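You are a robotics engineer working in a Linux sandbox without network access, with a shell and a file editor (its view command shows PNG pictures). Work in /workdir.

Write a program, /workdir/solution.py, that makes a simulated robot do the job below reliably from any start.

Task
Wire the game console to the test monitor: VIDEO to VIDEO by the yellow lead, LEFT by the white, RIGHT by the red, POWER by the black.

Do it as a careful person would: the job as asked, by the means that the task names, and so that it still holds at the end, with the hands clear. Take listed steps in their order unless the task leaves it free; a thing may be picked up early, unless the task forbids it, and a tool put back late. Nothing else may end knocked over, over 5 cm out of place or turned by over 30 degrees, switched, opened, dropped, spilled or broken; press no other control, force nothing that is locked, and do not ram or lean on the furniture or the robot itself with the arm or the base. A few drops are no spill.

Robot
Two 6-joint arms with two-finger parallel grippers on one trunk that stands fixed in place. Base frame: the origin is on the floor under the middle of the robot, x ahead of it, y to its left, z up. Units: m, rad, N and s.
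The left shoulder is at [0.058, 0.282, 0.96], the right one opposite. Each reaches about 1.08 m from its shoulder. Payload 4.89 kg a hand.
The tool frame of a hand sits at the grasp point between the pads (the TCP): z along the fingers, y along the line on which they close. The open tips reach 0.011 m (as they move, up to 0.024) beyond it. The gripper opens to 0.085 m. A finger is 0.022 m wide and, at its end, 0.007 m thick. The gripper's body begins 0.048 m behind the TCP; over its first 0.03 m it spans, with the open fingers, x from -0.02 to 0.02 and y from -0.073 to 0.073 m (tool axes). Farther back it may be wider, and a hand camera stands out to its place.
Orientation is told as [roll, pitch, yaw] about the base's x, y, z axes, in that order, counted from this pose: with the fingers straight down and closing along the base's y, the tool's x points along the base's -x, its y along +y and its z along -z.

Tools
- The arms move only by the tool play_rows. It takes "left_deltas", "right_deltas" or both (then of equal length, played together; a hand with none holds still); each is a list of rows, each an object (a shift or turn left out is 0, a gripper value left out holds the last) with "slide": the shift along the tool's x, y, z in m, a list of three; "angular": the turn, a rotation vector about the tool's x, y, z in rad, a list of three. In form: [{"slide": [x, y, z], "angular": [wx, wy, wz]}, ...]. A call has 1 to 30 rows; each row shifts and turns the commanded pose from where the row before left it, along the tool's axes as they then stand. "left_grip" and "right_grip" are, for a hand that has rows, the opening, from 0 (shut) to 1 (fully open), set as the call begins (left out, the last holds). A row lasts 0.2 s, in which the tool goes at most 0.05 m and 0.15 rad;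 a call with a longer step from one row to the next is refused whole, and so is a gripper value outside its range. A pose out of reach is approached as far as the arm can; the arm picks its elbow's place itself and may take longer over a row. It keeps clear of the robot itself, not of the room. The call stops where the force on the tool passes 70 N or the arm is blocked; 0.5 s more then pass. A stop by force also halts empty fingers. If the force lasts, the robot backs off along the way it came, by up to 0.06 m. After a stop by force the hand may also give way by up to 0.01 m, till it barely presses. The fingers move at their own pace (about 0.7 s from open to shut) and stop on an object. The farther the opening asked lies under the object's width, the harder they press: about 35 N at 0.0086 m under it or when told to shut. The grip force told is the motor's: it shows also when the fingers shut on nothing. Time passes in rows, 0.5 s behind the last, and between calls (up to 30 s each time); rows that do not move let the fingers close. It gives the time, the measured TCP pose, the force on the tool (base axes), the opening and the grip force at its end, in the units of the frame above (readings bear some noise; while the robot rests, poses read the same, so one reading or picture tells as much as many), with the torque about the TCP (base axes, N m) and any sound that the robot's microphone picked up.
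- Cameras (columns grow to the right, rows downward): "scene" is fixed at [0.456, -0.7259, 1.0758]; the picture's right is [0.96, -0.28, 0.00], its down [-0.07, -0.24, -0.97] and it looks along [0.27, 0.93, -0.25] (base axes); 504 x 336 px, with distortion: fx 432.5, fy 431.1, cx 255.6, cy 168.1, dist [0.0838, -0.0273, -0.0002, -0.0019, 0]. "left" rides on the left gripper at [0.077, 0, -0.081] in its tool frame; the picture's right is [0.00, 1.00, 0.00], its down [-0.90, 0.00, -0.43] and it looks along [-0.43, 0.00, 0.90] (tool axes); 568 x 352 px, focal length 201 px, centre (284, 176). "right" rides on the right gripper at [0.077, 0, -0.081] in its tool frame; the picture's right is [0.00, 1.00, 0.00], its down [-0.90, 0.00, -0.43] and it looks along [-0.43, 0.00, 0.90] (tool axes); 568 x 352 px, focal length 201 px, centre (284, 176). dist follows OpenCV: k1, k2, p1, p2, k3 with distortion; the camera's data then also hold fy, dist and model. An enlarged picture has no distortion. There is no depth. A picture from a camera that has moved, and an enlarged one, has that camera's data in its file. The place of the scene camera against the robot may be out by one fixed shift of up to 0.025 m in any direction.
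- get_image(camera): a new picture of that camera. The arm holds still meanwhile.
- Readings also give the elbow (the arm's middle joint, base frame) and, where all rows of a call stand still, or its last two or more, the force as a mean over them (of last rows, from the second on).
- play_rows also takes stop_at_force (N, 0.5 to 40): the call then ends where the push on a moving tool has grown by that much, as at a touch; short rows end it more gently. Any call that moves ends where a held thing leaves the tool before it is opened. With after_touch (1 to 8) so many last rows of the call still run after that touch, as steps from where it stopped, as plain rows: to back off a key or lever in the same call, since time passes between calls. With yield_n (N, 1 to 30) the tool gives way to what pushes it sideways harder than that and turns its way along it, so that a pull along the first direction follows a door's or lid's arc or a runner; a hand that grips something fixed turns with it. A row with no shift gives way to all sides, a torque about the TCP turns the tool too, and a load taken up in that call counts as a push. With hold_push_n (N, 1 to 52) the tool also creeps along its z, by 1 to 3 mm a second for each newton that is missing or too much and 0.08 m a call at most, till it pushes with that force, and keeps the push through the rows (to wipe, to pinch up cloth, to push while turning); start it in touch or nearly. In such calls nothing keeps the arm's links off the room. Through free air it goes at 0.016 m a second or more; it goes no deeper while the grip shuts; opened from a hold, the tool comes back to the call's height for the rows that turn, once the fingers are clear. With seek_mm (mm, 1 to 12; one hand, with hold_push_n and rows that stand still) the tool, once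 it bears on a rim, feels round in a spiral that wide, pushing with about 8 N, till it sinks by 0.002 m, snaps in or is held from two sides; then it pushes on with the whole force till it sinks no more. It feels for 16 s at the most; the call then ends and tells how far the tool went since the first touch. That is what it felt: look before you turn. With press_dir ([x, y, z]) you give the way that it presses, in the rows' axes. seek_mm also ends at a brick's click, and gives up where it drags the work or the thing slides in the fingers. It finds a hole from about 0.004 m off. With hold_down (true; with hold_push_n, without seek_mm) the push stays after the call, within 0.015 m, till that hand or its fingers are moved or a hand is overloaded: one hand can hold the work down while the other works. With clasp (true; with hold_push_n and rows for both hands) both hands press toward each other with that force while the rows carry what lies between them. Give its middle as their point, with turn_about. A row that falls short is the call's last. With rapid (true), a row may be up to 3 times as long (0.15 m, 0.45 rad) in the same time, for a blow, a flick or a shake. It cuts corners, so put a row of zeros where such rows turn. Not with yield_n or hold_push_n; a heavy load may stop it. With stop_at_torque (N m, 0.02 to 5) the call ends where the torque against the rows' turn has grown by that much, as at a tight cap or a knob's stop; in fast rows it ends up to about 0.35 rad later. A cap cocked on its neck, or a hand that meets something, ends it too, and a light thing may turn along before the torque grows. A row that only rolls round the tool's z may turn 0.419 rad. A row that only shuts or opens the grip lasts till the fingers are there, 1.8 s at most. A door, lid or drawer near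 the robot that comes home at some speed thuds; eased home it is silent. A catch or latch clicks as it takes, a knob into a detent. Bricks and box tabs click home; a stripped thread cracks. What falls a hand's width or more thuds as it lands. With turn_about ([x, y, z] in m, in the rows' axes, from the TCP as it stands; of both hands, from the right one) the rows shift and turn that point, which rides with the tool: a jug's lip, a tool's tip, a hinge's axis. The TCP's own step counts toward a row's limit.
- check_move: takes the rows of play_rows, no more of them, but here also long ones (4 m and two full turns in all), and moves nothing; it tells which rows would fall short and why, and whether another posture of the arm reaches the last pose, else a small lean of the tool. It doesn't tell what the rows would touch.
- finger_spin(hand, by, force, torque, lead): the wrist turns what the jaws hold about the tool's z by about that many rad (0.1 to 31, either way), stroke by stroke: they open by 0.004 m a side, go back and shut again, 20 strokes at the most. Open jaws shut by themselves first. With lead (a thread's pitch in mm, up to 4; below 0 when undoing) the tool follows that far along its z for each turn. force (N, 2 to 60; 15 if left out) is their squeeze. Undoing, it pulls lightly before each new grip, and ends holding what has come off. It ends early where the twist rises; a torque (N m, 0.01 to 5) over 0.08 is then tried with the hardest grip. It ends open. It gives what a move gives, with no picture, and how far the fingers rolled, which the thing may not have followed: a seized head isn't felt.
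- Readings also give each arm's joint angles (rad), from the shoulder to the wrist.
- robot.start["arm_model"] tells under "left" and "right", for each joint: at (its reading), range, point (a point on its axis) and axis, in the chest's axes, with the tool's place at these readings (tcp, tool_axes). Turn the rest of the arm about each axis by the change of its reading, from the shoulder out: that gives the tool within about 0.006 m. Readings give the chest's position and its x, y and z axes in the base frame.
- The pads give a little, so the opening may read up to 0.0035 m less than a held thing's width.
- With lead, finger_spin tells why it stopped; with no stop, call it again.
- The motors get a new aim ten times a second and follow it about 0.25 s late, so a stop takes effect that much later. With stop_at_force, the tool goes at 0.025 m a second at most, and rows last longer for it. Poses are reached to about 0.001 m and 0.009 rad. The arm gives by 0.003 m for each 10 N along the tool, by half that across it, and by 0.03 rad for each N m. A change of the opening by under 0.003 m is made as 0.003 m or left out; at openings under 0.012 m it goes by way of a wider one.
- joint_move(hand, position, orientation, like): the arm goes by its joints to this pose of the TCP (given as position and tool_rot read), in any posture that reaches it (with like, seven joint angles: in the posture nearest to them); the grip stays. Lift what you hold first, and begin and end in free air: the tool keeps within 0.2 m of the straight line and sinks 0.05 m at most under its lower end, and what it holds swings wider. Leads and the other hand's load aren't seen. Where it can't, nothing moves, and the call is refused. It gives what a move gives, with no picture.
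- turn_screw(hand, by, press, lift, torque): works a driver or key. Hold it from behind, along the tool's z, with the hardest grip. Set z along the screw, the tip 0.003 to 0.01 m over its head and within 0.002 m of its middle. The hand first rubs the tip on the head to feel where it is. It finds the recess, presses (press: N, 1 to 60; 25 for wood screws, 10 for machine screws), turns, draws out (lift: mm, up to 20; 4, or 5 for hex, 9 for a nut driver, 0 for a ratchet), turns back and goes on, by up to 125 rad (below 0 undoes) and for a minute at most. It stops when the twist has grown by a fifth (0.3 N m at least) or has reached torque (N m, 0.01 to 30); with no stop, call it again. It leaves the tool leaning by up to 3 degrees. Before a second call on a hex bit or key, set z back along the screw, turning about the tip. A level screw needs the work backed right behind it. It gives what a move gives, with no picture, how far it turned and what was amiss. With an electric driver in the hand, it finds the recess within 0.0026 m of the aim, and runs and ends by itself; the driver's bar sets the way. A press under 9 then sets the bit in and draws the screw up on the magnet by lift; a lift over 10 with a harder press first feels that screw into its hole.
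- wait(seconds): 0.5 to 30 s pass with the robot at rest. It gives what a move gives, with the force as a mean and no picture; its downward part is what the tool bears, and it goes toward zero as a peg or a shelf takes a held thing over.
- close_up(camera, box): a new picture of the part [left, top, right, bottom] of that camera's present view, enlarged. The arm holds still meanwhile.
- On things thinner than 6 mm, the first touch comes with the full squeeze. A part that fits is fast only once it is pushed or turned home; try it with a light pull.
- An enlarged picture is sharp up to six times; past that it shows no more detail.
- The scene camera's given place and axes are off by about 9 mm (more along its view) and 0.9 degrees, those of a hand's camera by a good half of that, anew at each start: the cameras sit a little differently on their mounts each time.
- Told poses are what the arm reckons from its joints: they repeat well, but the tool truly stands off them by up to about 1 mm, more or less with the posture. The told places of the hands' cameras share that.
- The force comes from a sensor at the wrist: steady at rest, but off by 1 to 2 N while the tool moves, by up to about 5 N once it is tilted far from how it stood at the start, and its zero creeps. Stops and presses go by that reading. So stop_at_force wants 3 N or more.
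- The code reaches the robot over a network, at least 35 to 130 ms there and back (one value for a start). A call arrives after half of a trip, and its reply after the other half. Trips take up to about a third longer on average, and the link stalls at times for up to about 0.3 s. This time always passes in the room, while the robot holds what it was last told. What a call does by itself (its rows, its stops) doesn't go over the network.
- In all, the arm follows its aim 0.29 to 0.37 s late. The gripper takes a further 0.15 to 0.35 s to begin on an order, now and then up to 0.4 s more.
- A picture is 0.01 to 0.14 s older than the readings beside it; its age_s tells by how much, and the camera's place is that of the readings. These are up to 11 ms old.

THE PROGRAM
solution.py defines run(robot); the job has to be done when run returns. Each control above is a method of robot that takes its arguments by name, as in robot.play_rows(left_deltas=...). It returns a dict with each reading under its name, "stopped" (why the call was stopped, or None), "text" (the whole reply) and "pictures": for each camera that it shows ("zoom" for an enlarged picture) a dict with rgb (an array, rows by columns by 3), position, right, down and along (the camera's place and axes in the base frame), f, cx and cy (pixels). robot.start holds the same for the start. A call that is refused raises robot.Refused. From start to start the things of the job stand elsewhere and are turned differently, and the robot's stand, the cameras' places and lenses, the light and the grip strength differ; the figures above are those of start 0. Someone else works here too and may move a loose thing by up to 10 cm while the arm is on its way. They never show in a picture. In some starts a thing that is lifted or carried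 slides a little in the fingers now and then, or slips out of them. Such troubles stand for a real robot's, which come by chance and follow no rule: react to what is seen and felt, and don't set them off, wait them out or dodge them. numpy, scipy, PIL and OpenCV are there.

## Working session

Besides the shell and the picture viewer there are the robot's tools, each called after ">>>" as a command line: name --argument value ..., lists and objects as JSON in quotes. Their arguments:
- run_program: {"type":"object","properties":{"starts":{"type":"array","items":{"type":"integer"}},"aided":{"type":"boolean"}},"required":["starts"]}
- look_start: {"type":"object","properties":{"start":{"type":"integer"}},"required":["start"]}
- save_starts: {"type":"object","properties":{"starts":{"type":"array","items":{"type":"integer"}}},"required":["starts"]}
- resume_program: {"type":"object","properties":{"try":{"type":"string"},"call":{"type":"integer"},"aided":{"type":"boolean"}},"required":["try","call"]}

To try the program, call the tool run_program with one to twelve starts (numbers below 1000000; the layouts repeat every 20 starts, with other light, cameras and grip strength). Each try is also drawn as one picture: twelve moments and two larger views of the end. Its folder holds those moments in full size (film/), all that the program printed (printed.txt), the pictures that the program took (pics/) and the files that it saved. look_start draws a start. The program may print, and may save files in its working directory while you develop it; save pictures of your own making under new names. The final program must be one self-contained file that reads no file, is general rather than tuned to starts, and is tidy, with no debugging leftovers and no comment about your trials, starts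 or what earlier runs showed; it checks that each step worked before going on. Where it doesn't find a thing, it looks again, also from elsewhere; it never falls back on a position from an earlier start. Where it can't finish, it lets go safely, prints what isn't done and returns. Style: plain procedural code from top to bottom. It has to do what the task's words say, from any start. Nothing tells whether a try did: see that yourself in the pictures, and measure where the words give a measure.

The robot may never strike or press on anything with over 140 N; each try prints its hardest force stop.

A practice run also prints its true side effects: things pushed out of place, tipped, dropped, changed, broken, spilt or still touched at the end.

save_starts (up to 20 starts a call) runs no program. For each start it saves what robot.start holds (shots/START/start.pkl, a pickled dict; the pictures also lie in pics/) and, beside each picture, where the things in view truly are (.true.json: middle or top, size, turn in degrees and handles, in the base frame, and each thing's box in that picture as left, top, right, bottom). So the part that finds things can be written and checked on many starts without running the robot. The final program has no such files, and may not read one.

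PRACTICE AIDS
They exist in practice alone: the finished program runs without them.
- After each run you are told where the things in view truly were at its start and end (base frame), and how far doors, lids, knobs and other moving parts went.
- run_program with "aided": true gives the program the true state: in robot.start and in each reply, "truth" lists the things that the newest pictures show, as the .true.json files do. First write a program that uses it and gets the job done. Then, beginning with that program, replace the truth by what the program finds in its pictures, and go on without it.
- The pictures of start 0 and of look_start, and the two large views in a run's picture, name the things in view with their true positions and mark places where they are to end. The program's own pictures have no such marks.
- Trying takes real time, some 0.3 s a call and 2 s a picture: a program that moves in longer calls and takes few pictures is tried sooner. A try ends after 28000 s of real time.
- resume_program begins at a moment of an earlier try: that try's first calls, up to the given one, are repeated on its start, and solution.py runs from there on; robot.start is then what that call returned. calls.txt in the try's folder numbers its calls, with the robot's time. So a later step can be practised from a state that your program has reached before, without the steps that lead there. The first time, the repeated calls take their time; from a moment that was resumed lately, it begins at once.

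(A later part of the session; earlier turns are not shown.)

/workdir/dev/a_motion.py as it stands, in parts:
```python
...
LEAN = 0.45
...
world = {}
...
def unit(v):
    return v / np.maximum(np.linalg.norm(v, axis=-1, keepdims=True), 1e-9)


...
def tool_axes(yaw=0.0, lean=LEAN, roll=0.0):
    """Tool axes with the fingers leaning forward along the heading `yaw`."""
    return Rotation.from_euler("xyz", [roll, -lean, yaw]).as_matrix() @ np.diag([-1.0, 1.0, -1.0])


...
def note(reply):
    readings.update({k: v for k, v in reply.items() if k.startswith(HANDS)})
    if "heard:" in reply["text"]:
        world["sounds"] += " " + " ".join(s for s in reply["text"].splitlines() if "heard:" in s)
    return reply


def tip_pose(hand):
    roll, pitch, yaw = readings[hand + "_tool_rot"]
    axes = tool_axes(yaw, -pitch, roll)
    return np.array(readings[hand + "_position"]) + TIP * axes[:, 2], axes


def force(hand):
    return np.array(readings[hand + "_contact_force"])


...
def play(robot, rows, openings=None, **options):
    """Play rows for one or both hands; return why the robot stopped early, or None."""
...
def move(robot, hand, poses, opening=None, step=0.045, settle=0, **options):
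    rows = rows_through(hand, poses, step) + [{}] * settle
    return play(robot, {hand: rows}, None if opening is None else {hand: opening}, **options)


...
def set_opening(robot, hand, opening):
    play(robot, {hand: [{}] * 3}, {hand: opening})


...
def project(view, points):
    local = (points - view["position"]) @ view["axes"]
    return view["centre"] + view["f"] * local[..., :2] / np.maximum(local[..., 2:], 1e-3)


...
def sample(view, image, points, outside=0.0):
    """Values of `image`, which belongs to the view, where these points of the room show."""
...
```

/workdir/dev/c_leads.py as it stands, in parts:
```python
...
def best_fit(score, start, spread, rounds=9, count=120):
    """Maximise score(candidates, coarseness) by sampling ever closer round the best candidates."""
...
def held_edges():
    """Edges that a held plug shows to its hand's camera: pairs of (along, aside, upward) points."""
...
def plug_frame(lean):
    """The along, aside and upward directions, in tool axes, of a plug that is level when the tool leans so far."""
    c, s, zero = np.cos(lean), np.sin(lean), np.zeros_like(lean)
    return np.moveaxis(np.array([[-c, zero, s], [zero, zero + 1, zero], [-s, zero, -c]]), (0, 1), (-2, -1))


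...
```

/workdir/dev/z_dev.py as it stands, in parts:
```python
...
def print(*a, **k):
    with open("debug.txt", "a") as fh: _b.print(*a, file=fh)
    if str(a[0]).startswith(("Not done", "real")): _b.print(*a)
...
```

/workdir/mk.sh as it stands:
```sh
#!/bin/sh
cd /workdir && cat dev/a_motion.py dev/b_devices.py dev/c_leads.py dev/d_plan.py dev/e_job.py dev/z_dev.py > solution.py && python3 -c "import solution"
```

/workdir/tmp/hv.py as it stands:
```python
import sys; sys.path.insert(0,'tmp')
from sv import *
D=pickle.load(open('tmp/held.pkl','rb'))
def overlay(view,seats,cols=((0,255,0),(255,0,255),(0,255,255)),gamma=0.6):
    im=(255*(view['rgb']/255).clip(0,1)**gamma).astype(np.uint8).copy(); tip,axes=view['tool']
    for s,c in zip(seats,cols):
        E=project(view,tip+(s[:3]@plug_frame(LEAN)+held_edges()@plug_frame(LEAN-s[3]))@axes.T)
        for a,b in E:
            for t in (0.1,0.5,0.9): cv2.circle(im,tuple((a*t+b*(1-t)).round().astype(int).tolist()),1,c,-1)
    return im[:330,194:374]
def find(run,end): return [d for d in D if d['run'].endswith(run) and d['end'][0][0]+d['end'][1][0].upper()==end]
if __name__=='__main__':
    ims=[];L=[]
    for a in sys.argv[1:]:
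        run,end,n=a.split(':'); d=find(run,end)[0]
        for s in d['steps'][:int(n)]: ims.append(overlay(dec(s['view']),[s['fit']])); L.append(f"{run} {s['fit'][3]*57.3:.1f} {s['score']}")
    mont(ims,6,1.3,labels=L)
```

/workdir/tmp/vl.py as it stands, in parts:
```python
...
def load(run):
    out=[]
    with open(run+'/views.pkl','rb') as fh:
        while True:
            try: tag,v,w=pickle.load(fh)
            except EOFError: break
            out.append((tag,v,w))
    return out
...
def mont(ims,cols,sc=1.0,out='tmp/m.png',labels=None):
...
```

View /workdir/tmp/m.png

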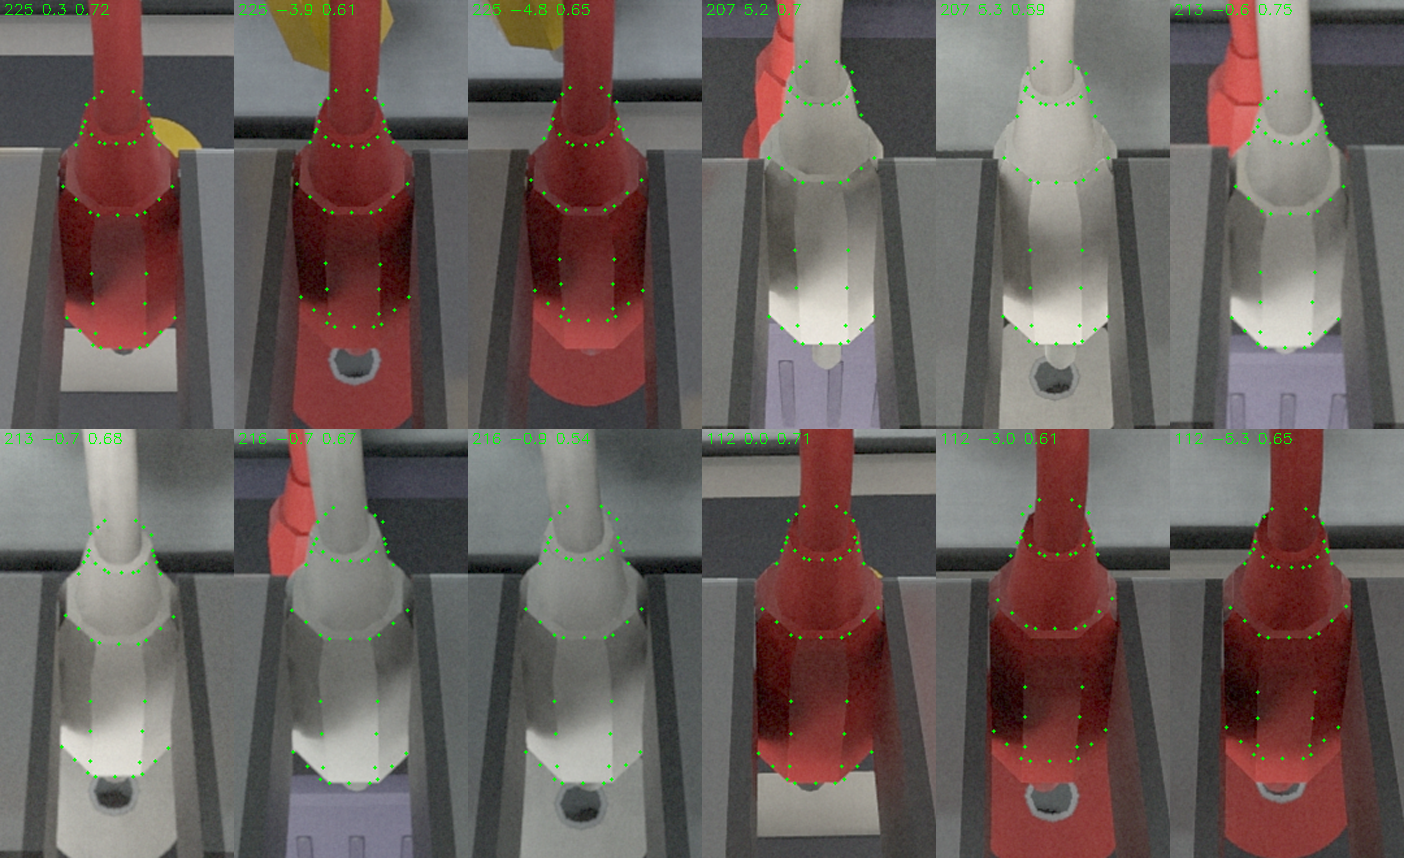

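```bash
cd /workdir && cat > tmp/t22.py <<'EOF'
import sys; sys.path.insert(0,'tmp')
from hv import *
import collections
G=collections.defaultdict(list)
h=lambda s:(s[2]+0.026*s[3])*1e3
for d in D:
    s0=d['steps'][0]; p=next((s for s in d['steps'] if s['push']),None)
    if p is None: continue
    flat=d['look'][2]<s0['table']+0.0085 and abs(d['look'][4])<0.12
    n=len(p['push']); ok=p['push'][-1][1]
    used=p['fit'] if p['score']>0.5 else p['guess']
    G[d['run'],s0['view']['hand'][0],round((s0['table']-0.74)*1e3,1)].append(f"{d['end'][0][0]}{'' if flat else '~'}{h(s0['fit'])-h(s0['guess']):+.1f}/{h(used)-h(s0['guess']):+.1f}"+('' if n==1 and ok else '?' if ok else '!!'))
for k,v in G.items(): print(k[0][-3:],k[1],k[2],' '.join(v))
EOF
python3 tmp/t22.py
```

```text
t13 l 0.3 b+0.4/+0.1 y+0.3/+0.2 w+0.2/+0.0
t13 r 0.3 r-0.2/+0.2 r-0.5/+0.2 b-0.9/-0.8 y+0.3/+0.5 w+0.1/-0.5
t16 l 0.1 r-0.3/-0.4 b-0.6/+0.5 b-0.2/+0.1 w+0.4/+0.9? y+0.8/+0.7!!
t16 r 0.1 r-0.2/+0.2 w+0.4/+0.5 y-0.3/-0.3
t18 l 1.0 b-0.2/+0.5 y+0.1/-0.1 w+0.4/+0.4
t18 r 1.0 b-0.7/-0.6 r-0.7/-0.6 r-0.1/-0.2 y+0.5/+1.5 w~+0.6/+0.6
rt6 l 0.3 r+0.2/+0.0 b-0.2/-0.2 b+0.1/+0.1 w+2.1/+2.8!! w-0.2/+0.3 y+0.6/+0.2?
rt6 r 0.3 r+1.4/+1.2 y-0.3/+0.6
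101 l 0.7 b-0.4/-0.4 r-0.4/-0.1 b-0.2/+0.1 w~+2.3/+2.5 y+0.4/+0.3
101 r 0.7 r-0.1/+0.3 w+0.2/+0.2 y-0.4/-0.1
102 r 0.9 r-0.0/-0.2 y+0.1/+0.2
102 l 0.9 b-1.3/-0.3 b-1.1/-0.6 r-2.5/-2.5 y-0.6/-0.5 w-0.5/+0.0 w-0.5/-0.4
104 r 0.8 r+0.0/+0.5 r+0.2/+0.3 b-0.8/-0.4 b-0.2/-0.9 y+0.1/-0.2 w+0.5/+0.5
104 l 0.8 b+2.8/+0.6 w+0.9/+0.0 y-0.0/+0.1?
107 l 0.8 b+0.1/+0.3 r~+0.9/+0.7 b-0.1/-0.2 w+0.8/+0.8 w+0.8/+0.7 y-0.1/+0.3
107 r 0.8 r-0.5/-0.4 y-0.3/+0.0
108 r 0.7 b+0.1/+0.9 y+0.1/+0.3 r+0.3/+0.4 w+0.3/+1.1
108 l 0.7 b-0.8/-1.0 y+0.5/+0.1 r-0.6/-0.0 w+0.2/+0.2
109 l 0.1 b-0.2/-0.2 b+2.6/-0.4 r-0.1/-0.1 w+0.3/+0.4 y-0.0/+0.0
109 r 0.1 r+0.0/-0.2 w+0.3/+0.0 y-0.1/-0.0
110 r 0.5 r-0.1/-0.3 y+0.9/+1.1 w+0.5/+0.2
110 l 0.5 b-0.7/+0.1 r-0.3/-0.1 b+0.8/+1.5 y+0.4/+0.3? w+0.3/+0.0
111 l 1.2 b+0.1/+0.0 b+1.0/+1.3 r-0.1/-0.4 w+2.3/+2.5 w+0.3/+0.5 y-0.0/+0.1
111 r 1.2 r-0.9/-0.8 y+0.2/+0.2
112 l 0.0 b+0.1/-0.0 y-0.1/-0.5 w-0.1/-0.3
112 r 0.0 r+0.1/-3.7!! r+0.1/+0.4 b+0.7/-0.6 y+0.8/+0.0 w+0.4/+0.7
114 r 0.8 r-0.4/-0.5 r+0.3/+0.3 b-0.4/-1.4 w+0.5/+0.5 y+0.2/-0.2
114 l 0.8 b+0.7/+0.4 w+0.8/+0.5 y+0.6/+0.6
115 r 0.7 r+0.0/-2.1 y-0.1/+0.0
115 l 0.7 r+0.0/+0.3 b-0.6/-1.0 b+0.2/+0.3 y+0.9/+0.1 w-0.3/-0.1 w-0.2/-0.5
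117 l 0.5 r-0.0/+0.3 b-0.3/-0.2 b-0.8/+0.4 w+0.0/+0.3? w~+3.3/+3.5? y+2.0/+1.6
117 r 0.5 r+0.3/+0.3 y+0.5/+0.1
119 l 0.1 r-0.3/-0.3 b+1.6/+1.8 y-0.2/-0.3 w+0.3/+0.5
119 r 0.1 b-0.4/-0.3 r-0.5/+0.6 y-0.0/-0.1? w+0.7/+0.4
120 l 0.6 r+0.3/+0.3 b+0.0/-0.5 w+0.3/+0.0 y+0.6/+0.2
120 r 0.6 b-0.0/-0.5 r+0.2/-0.0 w+0.2/+0.1 y-0.1/-0.0
123 r 0.5 r-0.1/-0.2 w-0.1/+0.1? y+0.0/+0.3
123 l 0.5 b-0.3/+0.5 r+0.2/-0.2 b-0.6/-0.2 w+0.2/+0.7 y+0.2/+0.1
125 l 0.5 b+1.0/-0.9? r+0.1/+0.0 b-6.7/-5.4!! w-0.3/+0.3 y+2.4/+2.8
125 r 0.5 b+4.3/+4.1 r+0.0/+0.2 w+0.4/+0.3 y+0.1/+0.2
126 l 0.4 r-0.4/+0.2 b+0.1/-0.3 b+1.8/-0.2 w+0.0/-0.3 w+0.6/+0.2 y+0.7/+0.5
126 r 0.4 r-0.5/-0.3 y+0.2/+0.3
128 r 1.4 b-0.4/+0.3 r-0.4/-0.1 w+0.4/+0.2 y-0.3/-0.0
128 l 1.4 b-1.0/-0.5 r-0.6/-0.1 w-0.1/-0.1 y+0.1/+0.1
130 r 0.3 r+0.3/+0.3 y+0.1/-0.3 w-0.1/-0.5
130 l 0.3 b+1.6/+0.1 r-0.4/-0.2 b-0.4/-0.4 y+0.4/+0.4 w-0.1/+0.1
201 l 0.7 b-0.6/-0.7 r-0.8/-0.7 b-0.2/-0.2 w+0.2/+0.3 y-0.1/-0.0
201 r 0.7 r-0.1/+0.1 y+0.2/+0.1 w~+0.3/+0.4
202 r 1.6 r-1.4/-1.7!! r-1.0/-0.8
202 l 1.6 b-6.4/+4.2!! r-1.3/+4.5!! b+9.7/+0.0!! b-0.7/+6.5!! b-1.8/+5.3!! b+2.1/+4.9!! b-3.5/+0.0!! b-1.2/+5.3!! b-5.3/+0.0!!
204 r 0.3 r+0.9/+0.9 r+0.1/+0.6 b+1.1/+1.3 y-0.1/-0.1 w+0.9/+0.4
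204 l 0.3 b+0.3/+1.6 w-0.5/+0.2 y+0.1/-0.1
207 l 0.5 b-0.2/-0.8 r-1.5/-1.2 b+0.0/+0.8 w~+2.8/+2.4!! y+0.5/+0.9
207 r 0.5 r-0.2/-2.5 w+0.1/+0.6 y-0.0/+0.5
209 l 1.2 b-0.5/-0.1 b-1.1/-0.6 r-0.6/-0.3 w-0.0/-0.2 y-0.5/-0.2?
209 r 1.2 r-0.0/-0.3 w+0.2/+0.2 y-0.0/-0.1
213 l -0.2 b-0.4/-0.1 y+1.1/+0.8 w+0.7/+0.8?
213 r -0.2 r+0.1/-0.3 r+0.3/+0.2 b-0.4/-0.4 w-0.3/+0.2 y+0.1/-0.2
216 l -0.2 r-0.0/+0.4 b+0.8/+0.9 b+0.0/+0.1 w+0.5/+1.4!! y+0.5/+0.5
216 r -0.2 r+0.2/-0.1 w~+1.7/+1.6? y+0.0/-0.4
218 l 0.4 b-0.2/+0.2 w+0.3/+0.3
218 r 0.4 b-5.8/-0.2 r+0.7/+0.8 r+0.2/+0.4 w+0.2/+0.2 y+0.2/-0.0 y+0.4/+0.6
220 l -0.7 r+0.5/+0.3 b-0.6/+0.3 w+0.6/+0.3 y+0.6/+0.8
220 r -0.7 b+0.5/-0.0 r+0.3/+0.7 w~+0.9/+1.2? y+0.5/+0.7
225 l 0.6 b+0.4/-0.1 r+0.1/+0.2 b-0.4/-0.6 w~+2.7/+2.5 y+0.2/+0.1
225 r 0.6 r-0.1/-3.7!! w+0.2/-0.0 y-0.2/-0.1
226 l 0.3 r-0.3/-0.4 b-0.7/+0.1 b-0.1/-0.2 w+0.4/+0.3 w+0.8/+0.1 y-0.3/-0.7
226 r 0.3 r-0.1/-0.2 y-0.0/-0.1
228 r 0.9 b-0.4/-0.3 r+0.8/+1.0 w+1.0/+1.3 y+1.5/+1.3
228 l 0.9 b-0.7/-1.1 r+0.2/+0.6 w-0.1/-0.2? y-0.6/-0.5?
```

```bash
cd /workdir && grep -n "push_home" runs/014_start216/calls.log | cut -c1-250 | head -12; grep -n "survey\|push short" runs/014_start216/debug.txt | cut -c1-100 | sed -n 8,22p; sed -n 1,3p runs/014_start216/calls.txt; cat tmp/mkres.py
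```

```text
53:53 t=66.9 v=30 play_rows slide<push_home<plug_in<see_to {'stop_at_force': 18, 'left_deltas': 16} | left [0.7857, 0.0487, 0.7728] [0.01, -0.445, -0.014] F[-11.7, 0.0, -0.6] o0.012 heard: snap
80:80 t=111.1 v=43 play_rows slide<push_home<plug_in<see_to {'stop_at_force': 18, 'left_deltas': 13} | left [0.7857, 0.18, 0.7733] [0.003, -0.417, -0.005] F[-1.6, 1.0, -1.9] o0.012 heard: snap stopped in row 13 (left hand): the force on the tool chan
107:107 t=158.8 v=56 play_rows slide<push_home<plug_in<see_to {'stop_at_force': 18, 'right_deltas': 17} | right [0.7852, -0.1789, 0.7738] [-0.002, -0.434, 0.002] F[-15.3, -0.1, -0.8] o0.012 heard: snap
132:132 t=200.1 v=68 play_rows slide<push_home<plug_in<see_to {'stop_at_force': 18, 'left_deltas': 13} | left [0.7791, -0.0486, 0.7733] [0.003, -0.447, 0.005] F[-12.1, 0.3, -0.9] o0.012 heard: snap
177:177 t=279.4 v=89 play_rows slide<push_home<plug_in<see_to {'stop_at_force': 18, 'right_deltas': 16} | right [0.7797, -0.0903, 0.7733] [0.011, -0.401, 0.0] F[-0.1, -0.2, -0.7] o0.012 stopped in row 16 (right hand): the force on the tool changed by
178:178 t=281.5 v=89 play_rows slide<push_home<plug_in<see_to {'stop_at_force': 22.5, 'right_deltas': 7} | right [0.7854, -0.0904, 0.7738] [0.005, -0.401, 0.001] F[-13.2, 0.1, 0.7] o0.012 heard: snap
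205:205 t=326.6 v=102 play_rows slide<push_home<plug_in<see_to {'stop_at_force': 18, 'left_deltas': 17} | left [0.78, 0.092, 0.7713] [0.003, -0.459, -0.003] F[-0.5, -0.1, -0.7] o0.012 stopped in row 14 (left hand): the force on the tool changed by as
213:213 t=337.5 v=105 play_rows slide<push_home<plug_in<see_to {'stop_at_force': 18, 'left_deltas': 17} | left [0.7855, 0.0924, 0.7728] [-0.003, -0.417, -0.002] F[-17.3, -0.1, 1.7] o0.012 heard: snap
280:280 t=452.1 v=136 play_rows slide<push_home<plug_in<see_to {'stop_at_force': 18, 'right_deltas': 17} | right [0.7854, -0.1348, 0.7736] [0.002, -0.425, 0.01] F[-11.3, -1.3, 1.5] o0.012 heard: snap
305:305 t=496.6 v=148 play_rows slide<push_home<plug_in<see_to {'stop_at_force': 18, 'left_deltas': 17} | left [0.7854, 0.1362, 0.7733] [0.004, -0.431, -0.005] F[-13.4, 0.8, 2.0] o0.012 heard: snap
40:   push short -0.0 [-12.1   0.3  -0.9]  heard: snap False
42:survey 4 yC? yM wC wM? lost: [] -> ('white', 'monitor')
46:survey 4 yC? yM wC wM lost: [] -> ('white', 'monitor')
53:   push short 0.0057 [-0.1 -0.2 -0.7]  True
54:   push short -0.0 [-13.2   0.1   0.7]  heard: snap False
56:survey 5 yC? yM wC lost: [] -> ('white', 'console')
64:   push short 0.0085 [-0.5 -0.1 -0.7]  True
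69:   push short 0.0009 [-17.3  -0.1   1.7]  heard: snap False
71:survey 6 yC? yM lost: [] -> ('yellow', 'console')
75:survey 6 yC yM lost: [] -> ('yellow', 'console')
79:survey 6 yC yM lost: [] -> ('yellow', 'monitor')
87:   push short -0.0 [-11.3  -1.3   1.5]  heard: snap False
89:survey 7 yC lost: [] -> ('yellow', 'console')
96:   push short 0.0008 [-13.4   0.8   2. ]  heard: snap False
98:survey 8  lost: [] -> None
1 1.9 s play_rows
2 2.1 s close_up
3 2.4 s close_up
# python3 tmp/mkres.py RUN survey_no [rounds]: build solution.py to resume just before that survey
import sys,base64,pickle,subprocess,re; sys.path.insert(0,'tmp')
from sv import *
run,k=sys.argv[1],int(sys.argv[2]); V=load(run); S=surveys(V); w=V[S[k][0]][2]
w={a:b for a,b in w.items() if a not in('leads',)}; w['sounds']=''
lines=open(run+'/calls.log').read().splitlines()
n=[l for l in lines if f' v={S[k][0]} ' in l and 'survey_views' in l and 'play_rows' in l][0]
print('call',int(n.split()[0])-1)
subprocess.run('./mk.sh')
s=open('solution.py').read()
if len(sys.argv)>3: s=re.sub(r'for _ in range\((30|40)\):\n        if world',f'for _ in range({sys.argv[3]}):\n        if world',s)
s+=f'''
import base64 as _b
_saved=_pickle.loads(_b.b64decode({base64.b64encode(pickle.dumps(w))!r}))
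def begin(robot):
    world["sounds"]=""; note(robot.start)
def find_devices(robot):
    world.update(_saved); return True
def calibrate(robot): return True
_seat=seat_console; _n=[0]
def seat_console(robot):
    _n[0]+=1
    if _n[0]>1: _seat(robot)
'''
open('solution.py','w').write(s)
```

```bash
cd /workdir && sed -n 198,213p runs/014_start216/calls.log | cut -c1-200; sed -n 57,69p runs/014_start216/debug.txt; cat dev/a_motion.py > solution.py && cat >> solution.py <<'EOF'
def run(robot):
    world["sounds"] = ""
    note(robot.start)
    hand = "left"
    start, axes = tip_pose(hand)
    t = robot.get_image(camera=hand).get("truth", [])
    print(start, [(x["centre"], x["yaw"], x["tilt"], x["foot_top_z"]) for x in t if x["name"] == "white plug"])
    for dy, dz in ((0, 0), (0, 1), (0, 2), (0, 3), (0, 4), (0, 5), (0, -1), (1, 2), (2, 2), (3, 2), (-1, 2), (-2, 2), (0, 2)):
        front = start + [0, dy / 1e3, dz / 1e3]
        move(robot, hand, [(front - [0.002, 0, 0], axes), (front + [0.002, 0, 0], axes)], step=0.02, settle=2)
        p0, f0, line = tip_pose(hand)[0], force(hand), ""
        for k in range(14):
            play(robot, {hand: [{"slide": (axes.T @ [0.0015, 0, 0]).tolist()}, {}]})
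            f, p = force(hand) - f0, tip_pose(hand)[0]
            if np.abs(f).max() > 1.5:
                line += " %.1f:%.0f,%.0f,%.0f" % ((p[0] - start[0]) * 1e3, -f[0], f[1], f[2])
            if -f[0] > 8 or "snap" in world["sounds"]:
                break
        print(dy, dz, "at", ((p0 - start) * 1e3).round(1)[1:], line, world["sounds"])
        move(robot, hand, [(front, axes)], step=0.004, settle=1)
        world["sounds"] = ""
EOF
```

```text
198 t=318.2 v=98 play_rows draw_along<plug_in<see_to {'stop_at_force': 5, 'left_deltas': 14} | left [0.7305, 0.0538, 0.8178] [0.005, -0.454, -0.007] F[-0.5, 1.1, -0.9] o0.012 
199 t=None v=98 close_up look_at<plug_in<see_to {}
200 t=None v=99 close_up look_at<plug_in<see_to {}
201 t=320.8 v=100 play_rows plug_in<see_to {'left_deltas': 6} | left [0.766, 0.0925, 0.7727] [-0.003, -0.457, 0.005] F[-0.7, 0.7, -0.9] o0.012 
202 t=None v=100 close_up look_at<plug_in<see_to {}
203 t=322.6 v=101 play_rows plug_in<see_to {'left_deltas': 3} | left [0.7673, 0.0929, 0.772] [-0.001, -0.469, 0.0] F[-0.7, 0.3, -1.0] o0.012 
204 t=None v=101 close_up look_at<plug_in<see_to {}
205 t=326.6 v=102 play_rows slide<push_home<plug_in<see_to {'stop_at_force': 18, 'left_deltas': 17} | left [0.78, 0.092, 0.7713] [0.003, -0.459, -0.003] F[-0.5, -0.1, -0.7] o0.012 stopped in row 14 (l
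206 t=328.0 v=102 play_rows slide<plug_in<see_to {'left_deltas': 3} | left [0.7684, 0.0938, 0.7722] [0.002, -0.471, -0.003] F[0.0, 0.5, -1.3] o0.012 
207 t=None v=102 close_up look_at<plug_in<see_to {}
208 t=329.7 v=103 play_rows plug_in<see_to {'left_deltas': 3} | left [0.7681, 0.0926, 0.7718] [0.002, -0.44, -0.004] F[-0.3, 0.3, -0.6] o0.012 
209 t=None v=103 close_up look_at<plug_in<see_to {}
210 t=331.7 v=104 play_rows plug_in<see_to {'left_deltas': 3} | left [0.7662, 0.0927, 0.7721] [-0.003, -0.431, 0.008] F[-0.7, 0.5, -0.9] o0.012 
211 t=None v=104 close_up look_at<plug_in<see_to {}
212 t=333.4 v=105 play_rows plug_in<see_to {'left_deltas': 3} | left [0.7663, 0.0933, 0.7729] [-0.004, -0.431, 0.0] F[-0.6, 0.5, -0.7] o0.012 
213 t=337.5 v=105 play_rows slide<push_home<plug_in<see_to {'stop_at_force': 18, 'left_deltas': 17} | left [0.7855, 0.0924, 0.7728] [-0.003, -0.417, -0.002] F[-17.3, -0.1, 1.7] o0.012 heard: snap
   direct left [ 0.6433  0.1494  0.7478  1.2703 -0.1399] [0.5846 0.0689 0.7458 0.9    0.    ]
   close look [ 0.6433  0.1491  0.7472  1.2942 -0.084 ] 0.73
   rings True [ 0.     -0.0004  0.    ]
   held [0.0111 0.     0.2761 0.0003] [-0.5978  0.2818  1.0925 -0.7231] 0.67
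   held [-0.5978  0.2818  1.0925 -0.7231] [-1.9422 -0.0618  1.8097 -0.9368] 0.54
   held [-1.9422 -0.0618  1.8097 -0.9368] [-2.7871  0.0706  1.8173 -0.3973] 0.61
   front error [-0.0012 -0.      0.    ]
   push short 0.0085 [-0.5 -0.1 -0.7]  True
   held [-2.7871  0.0706  1.8173 -0.3973] [-2.0412 -0.0182  2.0628  0.7224] 0.65
   held [-2.0412 -0.0182  2.0628  0.7224] [-0.9338  0.108   1.1393  0.9341] 0.64
   held [-0.9338  0.108   1.1393  0.9341] [-0.7269  0.222   1.0789  1.2191] 0.64
   front error [-0.0001  0.0006  0.0002]
   push short 0.0009 [-17.3  -0.1   1.7]  heard: snap False
```

>>> resume_program --try "runs/014_start216" --call 203 --aided true

```text
start 216: the program ran to its end; ended at 448 s after 105 calls; force stops 0; side effects: rig white lead a is still touched; picture: runs/015_start216/film.png
truly, at the start (base frame, m): white lead middle [0.61, 0.157, 0.744]; white plug middle [0.698, 0.243, 0.746], turned -62.0 degrees; white plug middle [0.724, 0.183, 0.746], turned -61.0 degrees; black lead middle [0.58, 0.085, 0.743]; black plug middle [0.692, 0.127, 0.747], turned -85.0 degrees; black plug middle [0.694, 0.062, 0.746], turned -85.0 degrees; red lead middle [0.534, -0.002, 0.742]; red plug middle [0.657, -0.008, 0.746], turned -108.0 degrees; red plug middle [0.63, -0.068, 0.746], turned -109.0 degrees; yellow lead middle [0.592, -0.197, 0.743]; yellow plug middle [0.703, -0.146, 0.746], turned -81.0 degrees; yellow plug middle [0.708, -0.212, 0.746], turned -80.0 degrees; test monitor middle [0.865, -0.135, 0.847], turned -90.0 degrees; yellow arcade button middle [0.585, 0.494, 0.755], turned -90.0 degrees; blue arcade button middle [0.647, 0.494, 0.755], turned -90.0 degrees; contact rubber middle [0.739, -0.454, 0.756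], turned -90.0 degrees
truly, at the end (base frame, m): white lead middle [0.675, -0.003, 0.758]; white plug middle [0.775, 0.095, 0.773], turned -90.0 degrees; white plug middle [0.788, -0.091, 0.774], turned -90.0 degrees; black lead middle [0.687, 0.066, 0.757]; black plug middle [0.787, 0.181, 0.774], turned -89.0 degrees; black plug middle [0.786, -0.047, 0.774], turned -90.0 degrees; red lead middle [0.688, -0.065, 0.756]; red plug middle [0.789, 0.049, 0.774], turned -89.0 degrees; red plug middle [0.788, -0.179, 0.774], turned -90.0 degrees; yellow lead middle [0.592, -0.197, 0.743]; yellow plug middle [0.703, -0.146, 0.746], turned -81.0 degrees; yellow plug middle [0.708, -0.212, 0.746], turned -80.0 degrees; game console middle [0.866, 0.116, 0.772], turned -90.0 degrees; test monitor middle [0.865, -0.135, 0.847], turned -90.0 degrees; contact rubber middle [0.739, -0.454, 0.756], turned -90.0 degrees; ribbed rest middle [0.77, -0.492, 0.747], turned -90.0 degrees
[0.76734281 0.092953   0.77174819] [([0.771, 0.094, 0.773], -89.0, 91, [0.766, 0.779]), ([0.788, -0.091, 0.774], -90.0, 91, [0.767, 0.78])]
0 0 at [ 0.1 -0.1]  4.8:2,-1,1 6.6:2,-2,1 7.1:3,-2,2 8.4:5,-1,2 10.8:3,-2,2 11.3:4,-2,2 11.8:7,-1,3 11.9:9,-1,4 
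0 1 at [-0.6  1.2]  5.3:3,-1,-2 6.8:3,0,-2 7.8:4,0,-2 8.6:6,0,-2 11.2:4,0,-1 11.5:6,0,-1 11.9:10,1,-1 
0 2 at [-0.6  1.8]  5.8:2,-2,-1 7.0:4,-1,-2 7.9:5,-1,-2 8.4:6,-1,-1 11.1:3,-2,0 11.5:6,-1,-0 12.3:8,-1,2 
0 3 at [0.5 3.4]  4.2:2,-0,-0 4.8:4,-1,-1 6.8:3,-2,-2 8.1:4,-0,-2 10.2:2,-1,-2 11.3:4,-0,-1 11.7:6,0,-1 12.5:8,-0,-1 
0 4 at [0.3 3.7]  5.1:2,-1,-1 6.8:3,-2,-2 8.0:5,-1,-2 8.3:6,-1,-2 11.2:4,-2,0 11.8:6,-2,-1 12.6:8,-2,1 
0 5 at [0.3 4.7]  5.1:2,0,-0 6.7:3,-1,-1 7.9:5,-1,-1 8.7:7,-0,1 11.3:6,0,1 11.4:8,0,1 
0 -1 at [ 0.5 -1.1]  2.2:2,0,-0 2.3:6,0,1 3.2:9,0,1 
1 2 at [1.2 1.8]  2.8:3,1,0 2.9:7,0,1 3.3:10,1,2 
2 2 at [1.8 2.3]  3.3:5,1,1 3.7:10,1,2 
3 2 at [2.9 1.2]  3.7:3,-1,0 3.7:6,0,1 3.8:11,1,2 
-1 2 at [-1.1  1.3]  3.6:4,1,1 3.5:7,0,1 3.9:12,0,2 
-2 2 at [-1.6  2. ]  4.1:3,1,0 4.1:7,1,1 4.1:11,2,2 
0 2 at [0.2 2. ]  4.1:4,1,0 4.2:7,1,1 4.2:11,1,2
```

```bash
cd /workdir && sed -n 174,180p runs/014_start216/calls.log | cut -c1-200; cat dev/a_motion.py > solution.py && cat >> solution.py <<'EOF'
def run(robot):
    world["sounds"] = ""
    note(robot.start)
    hand = "right"
    X = np.array([1.0, 0, 0])
    def go(shift, n=1, settle=1):
        play(robot, {hand: [{"slide": (tip_pose(hand)[1].T @ shift / n).tolist()}] * n + [{}] * settle})
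    def insert(nudge):
        f0, line = force(hand), ""
        go(0.007 * X, 4)
        peak = 0
        for k in range(24):
            f = force(hand) - f0
            side = np.clip(f * [0, 1, 1] / 4000, -0.0005, 0.0005) if nudge else np.zeros(3)
            go((0.0012 if -f[0] < 8 else 0.0007) * X + side)
            g, p = force(hand) - f0, tip_pose(hand)[0]
            if "snap" in world["sounds"]:
                return line + " SNAP after %.1f at %.1f" % (peak, (home[0] - p[0]) * 1e3)
            peak = max(peak, -g[0])
            if -g[0] > 8:
                line += " %.1f:%.0f,%.0f,%.0f" % ((home[0] - p[0]) * 1e3, -g[0], g[1], g[2])
            if -g[0] > 27:
                break
        return line + " NONE"
    home = tip_pose(hand)[0] + 0.02 * X
    print("first", insert(True))
    go(force(hand)[0] / 3500 * X)
    axes = tool_axes(0, LEAN)
    home = np.array([0.7855, tip_pose(hand)[0][1], tip_pose(hand)[0][2]])
    for nudge in (False, True):
        for dy, dz in ((0, 0), (0, 1.5), (0, -1.5), (1.3, 0), (-1.3, 0), (0, 2.5)):
            set_opening(robot, hand, 0.018)
            move(robot, hand, [(home, axes)], step=0.004, settle=2)
            move(robot, hand, [(home, axes)], step=0.004, settle=2)
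            set_opening(robot, hand, 0.0)
            a = tip_pose(hand)[0]; fa = force(hand)
            go(-0.02 * X, 14)
            go(np.array([0, dy, dz]) / 1e3)
            b = tip_pose(hand)[0]; fb = force(hand)
            pop = world["sounds"]; world["sounds"] = ""
            print(nudge, dy, dz, ((b - a) * 1e3).round(1), (fa - fb).round(0), "pop" in pop, insert(nudge))
            if "snap" not in world["sounds"]:
                go(force(hand)[0] / 3500 * X)
                set_opening(robot, hand, 0.018)
                move(robot, hand, [(home - 0.008 * X, axes)], step=0.004, settle=2)
                set_opening(robot, hand, 0.0)
                play(robot, {hand: [{"slide": (axes.T @ X * 0.0015).tolist()}] * 10}, stop_at_force=22)
                print("   regrip", world["sounds"], (home[0] - tip_pose(hand)[0][0]) * 1e3)
                if "snap" not in world["sounds"]:
                    return
            go(force(hand)[0] / 3500 * X)
            world["sounds"] = ""
EOF
```

```text
174 t=None v=87 close_up look_at<plug_in<see_to {}
175 t=275.1 v=88 play_rows plug_in<see_to {'right_deltas': 6} | right [0.7659, -0.0908, 0.7742] [0.009, -0.415, -0.002] F[-0.6, 0.4, -0.7] o0.012 
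176 t=None v=88 close_up look_at<plug_in<see_to {}
177 t=279.4 v=89 play_rows slide<push_home<plug_in<see_to {'stop_at_force': 18, 'right_deltas': 16} | right [0.7797, -0.0903, 0.7733] [0.011, -0.401, 0.0] F[-0.1, -0.2, -0.7] o0.012 stopped in row 16 
178 t=281.5 v=89 play_rows slide<push_home<plug_in<see_to {'stop_at_force': 22.5, 'right_deltas': 7} | right [0.7854, -0.0904, 0.7738] [0.005, -0.401, 0.001] F[-13.2, 0.1, 0.7] o0.012 heard: snap
179 t=282.4 v=89 play_rows slide<ease_off<plug_in<see_to {'right_deltas': 1} | right [0.7853, -0.0904, 0.7736] [0.009, -0.408, 0.002] F[-3.1, 2.5, -1.6] o0.012 
180 t=284.2 v=89 play_rows set_opening<let_go<see_to {'right_deltas': 3, 'right_grip': 0.259} | right [0.7856, -0.0906, 0.774] [0.009, -0.408, 0.002] F[-0.7, 0.2, -0.7] o0.022 
```

>>> resume_program --try "runs/014_start216" --call 175

```text
start 216: the program ran to its end; ended at 442 s after 128 calls; force stops 0; side effects: rig white lead b is still touched; picture: runs/016_start216/film.png
truly, at the start (base frame, m): white lead middle [0.61, 0.157, 0.744]; white plug middle [0.698, 0.243, 0.746], turned -62.0 degrees; white plug middle [0.724, 0.183, 0.746], turned -61.0 degrees; black lead middle [0.58, 0.085, 0.743]; black plug middle [0.692, 0.127, 0.747], turned -85.0 degrees; black plug middle [0.694, 0.062, 0.746], turned -85.0 degrees; red lead middle [0.534, -0.002, 0.742]; red plug middle [0.657, -0.008, 0.746], turned -108.0 degrees; red plug middle [0.63, -0.068, 0.746], turned -109.0 degrees; yellow lead middle [0.592, -0.197, 0.743]; yellow plug middle [0.703, -0.146, 0.746], turned -81.0 degrees; yellow plug middle [0.708, -0.212, 0.746], turned -80.0 degrees; test monitor middle [0.865, -0.135, 0.847], turned -90.0 degrees; yellow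 arcade button middle [0.585, 0.494, 0.755], turned -90.0 degrees; blue arcade button middle [0.647, 0.494, 0.755], turned -90.0 degrees; contact rubber middle [0.739, -0.454, 0.756], turned -90.0 degrees
truly, at the end (base frame, m): white lead middle [0.639, -0.02, 0.749]; white plug middle [0.645, 0.153, 0.746], turned -12.0 degrees; white plug middle [0.785, -0.091, 0.773], turned -91.0 degrees; black lead middle [0.688, 0.066, 0.756]; black plug middle [0.787, 0.182, 0.773], turned -90.0 degrees; black plug middle [0.787, -0.047, 0.774], turned -91.0 degrees; red lead middle [0.688, -0.065, 0.756]; red plug middle [0.789, 0.05, 0.774], turned -90.0 degrees; red plug middle [0.789, -0.179, 0.774], turned -90.0 degrees; yellow lead middle [0.592, -0.197, 0.743]; yellow plug middle [0.703, -0.146, 0.746], turned -81.0 degrees; yellow plug middle [0.708, -0.212, 0.746], turned -80.0 degrees; test monitor middle [0.865, -0.135, 0.847], turned -90.0 degrees; game console middle [0.866, 0.116, 0.772], turned -90.0 degrees; yellow arcade button middle [0.585, 0.494, 0.755], turned -90.0 degrees; blue arcade button middle [0.647, 0.494, 0.755], turned -90.0 degrees
first  6.9:10,-1,2 6.7:10,-1,-0 6.5:12,0,-0 5.7:14,-1,2 5.7:12,0,-0 5.5:15,-1,1 SNAP after 14.6 at 2.5
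False 0 0 [-20.4   0.   -0.8] [-1.  0.  1.] True  4.4:8,-1,2 4.8:8,-1,1 4.7:9,-1,2 3.6:11,-1,2 3.6:11,-1,2 3.3:12,-1,2 3.0:14,-2,2 2.6:15,-3,2 2.5:16,-2,3 SNAP after 16.0 at -1.4
False 0 1.5 [-20.    0.2   0.5] [-1.  0. -0.] True  4.5:11,-0,-1 4.5:11,-0,-1 4.3:12,-0,-1 3.7:14,-2,0 3.4:15,-0,-1 3.4:15,-0,-1 SNAP after 15.1 at -0.8
False 0 -1.5 [-20.7   0.1  -1.8] [1. 0. 0.] True  4.6:10,-0,2 4.6:9,-0,2 4.2:11,-0,2 4.0:13,-2,2 4.0:13,-2,2 3.6:15,-1,2 3.3:15,-1,2 3.1:17,-2,3 3.1:18,-2,3 0.4:14,-1,2 0.4:14,-2,2 SNAP after 18.2 at -1.1
False 1.3 0 [-20.8   1.9  -0.7] [-0. -0. -1.] True  6.1:10,-3,1 5.9:10,-3,2 5.8:13,-4,2 5.1:14,-2,2 5.0:14,-2,2 4.8:16,-4,2 4.7:18,-2,3 4.7:20,-3,3 4.6:20,-3,3 4.5:20,-3,3 3.1:21,-3,2 3.1:21,-3,1 1.6:20,-3,1 1.6:20,-3,1 0.6:20,-4,1 0.6:20,-3,0 -0.4:22,-4,2 NONE
   regrip  -0.9537033949721385
```

```bash
cd /workdir
cat > tmp/t23.py <<'EOF'
import sys; sys.path.insert(0,'tmp')
from hv import *
def scorer(view):
    logs = np.log(view["rgb"] + 20.0)
    slopes = [[sigma / 8 * cv2.Sobel(cv2.GaussianBlur(logs, (0, 0), sigma), -1, *way) for way in ((1, 0), (0, 1))] for sigma in (1.3, 3.0)]
    (tip, axes), edges, share = view["tool"], held_edges(), np.linspace(0.15, 0.85, 5)[:, None]
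    def score(seats, coarse):
        local = (seats[:, :3] @ plug_frame(LEAN))[:, None, None] + edges @ plug_frame(LEAN - seats[:, 3])[:, None]
        ends = tip + local @ axes.T
        way = unit(np.diff(project(view, ends), axis=2)[:, :, 0])
        points = ends[:, :, :1] * (1 - share) + ends[:, :, 1:] * share
        dx, dy = (sample(view, slope, points).mean(2) for slope in slopes[coarse > 0.6])
        contrast = np.linalg.norm(dx * way[..., 1:] - dy * way[..., :1], axis=-1)
        return (contrast / (contrast + 0.05)).mean(1) - 0.02*(seats[:,1]/0.001)**2
    return score
h=lambda s:(s[2]+0.026*s[3])*1e3
if __name__=='__main__':
  out=[]
  part=int(sys.argv[1])
  for n,d in enumerate(D):
    if '202' in d['run'] or n%2!=part: continue
    prev=d['steps'][0]['guess'].copy()
    for j,s in enumerate(d['steps']):
        sc=scorer(dec(s['view']))
        near=best_fit(lambda c,k:sc(c,0.0),prev,[1e-6,0.0002,0.0002,0.006],5,100)
        far=max((best_fit(sc,prev,np.array([1e-6,0.0003,0.001*k,0.04*k]),12,200) for k in (1,3)),key=lambda f:f[1])
        out.append((n,j,prev.copy(),near,far))
        prev=far[0] if far[1]>near[1]+(0.04 if j else 0.02) else near[0]
        if s['push']: break
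  pickle.dump(out,open(f'tmp/fits{part}.pkl','wb'))
EOF
(time python3 tmp/t23.py 0) 2>&1 | grep real & python3 tmp/t23.py 1; wait; cat > tmp/t24.py <<'EOF'
import sys; sys.path.insert(0,'tmp')
from hv import *
h=lambda s:(s[2]+0.026*s[3])*1e3
F=sorted(pickle.load(open('tmp/fits0.pkl','rb'))+pickle.load(open('tmp/fits1.pkl','rb')),key=lambda f:f[:2])
odd=[f for f in F if abs(h(f[3][0])-h(f[4][0]))>1.0 and f[4][1]>f[3][1]]
odd.sort(key=lambda f:f[4][1]-f[3][1])
print(len(F),len(odd))
for i,(n,j,prev,near,far) in enumerate(odd): print(i,D[n]['run'][-3:],D[n]['end'][0][0],j,f"{near[1]:.2f} +{far[1]-near[1]:.3f} dh {h(far[0])-h(near[0]):+.1f}",end=' | ' if i%3<2 else '\n')
pickle.dump(odd,open('tmp/odd.pkl','wb'))
EOF
python3 tmp/t24.py
```

```text
real	1m26.833s
704 23
0 218 b 0 0.58 +0.007 dh -6.1 | 1 108 w 1 0.59 +0.008 dh -6.5 | 2 108 w 2 0.57 +0.012 dh -6.6
3 126 b 0 0.65 +0.031 dh +2.1 | 4 125 b 0 0.56 +0.072 dh -6.7 | 5 125 b 1 0.49 +0.088 dh +10.3
6 126 b 1 0.64 +0.112 dh -2.1 | 7 112 b 1 0.53 +0.128 dh -1.1 | 8 125 b 2 0.44 +0.134 dh -8.8
9 rt6 r 0 0.56 +0.137 dh +1.1 | 10 125 b 0 0.57 +0.156 dh +4.6 | 11 119 b 0 0.47 +0.160 dh +1.8
12 207 r 0 0.56 +0.169 dh -1.2 | 13 111 w 0 0.53 +0.174 dh +1.4 | 14 101 w 0 0.49 +0.202 dh +2.1
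15 209 b 0 0.49 +0.204 dh -1.1 | 16 102 r 0 0.48 +0.217 dh -2.6 | 17 rt6 w 0 0.52 +0.224 dh +2.8
18 225 w 0 0.47 +0.224 dh +2.2 | 19 220 w 0 0.50 +0.226 dh +1.5 | 20 125 y 0 0.47 +0.230 dh +2.7
21 207 w 0 0.47 +0.230 dh +2.0 | 22 117 w 0 0.47 +0.248 dh +2.1 | 
```

```bash
cd /workdir && python3 - <<'EOF'
import sys; sys.path.insert(0,'tmp')
from hv import *
odd=pickle.load(open('tmp/odd.pkl','rb')); ims=[];L=[]
for i in (0,1,3,6,4,5,10,7,11,16,17,20):
    n,j,prev,near,far=odd[i]; s=D[n]['steps'][j]
    ims.append(overlay(dec(s['view']),[near[0],far[0]],gamma=0.45 if D[n]['end'][0]=='black' else 0.7)); L.append(f"{i} {D[n]['run'][-3:]} +{far[1]-near[1]:.2f}")
mont(ims,6,1.3,labels=L)
EOF
```

```text
(no output)
```

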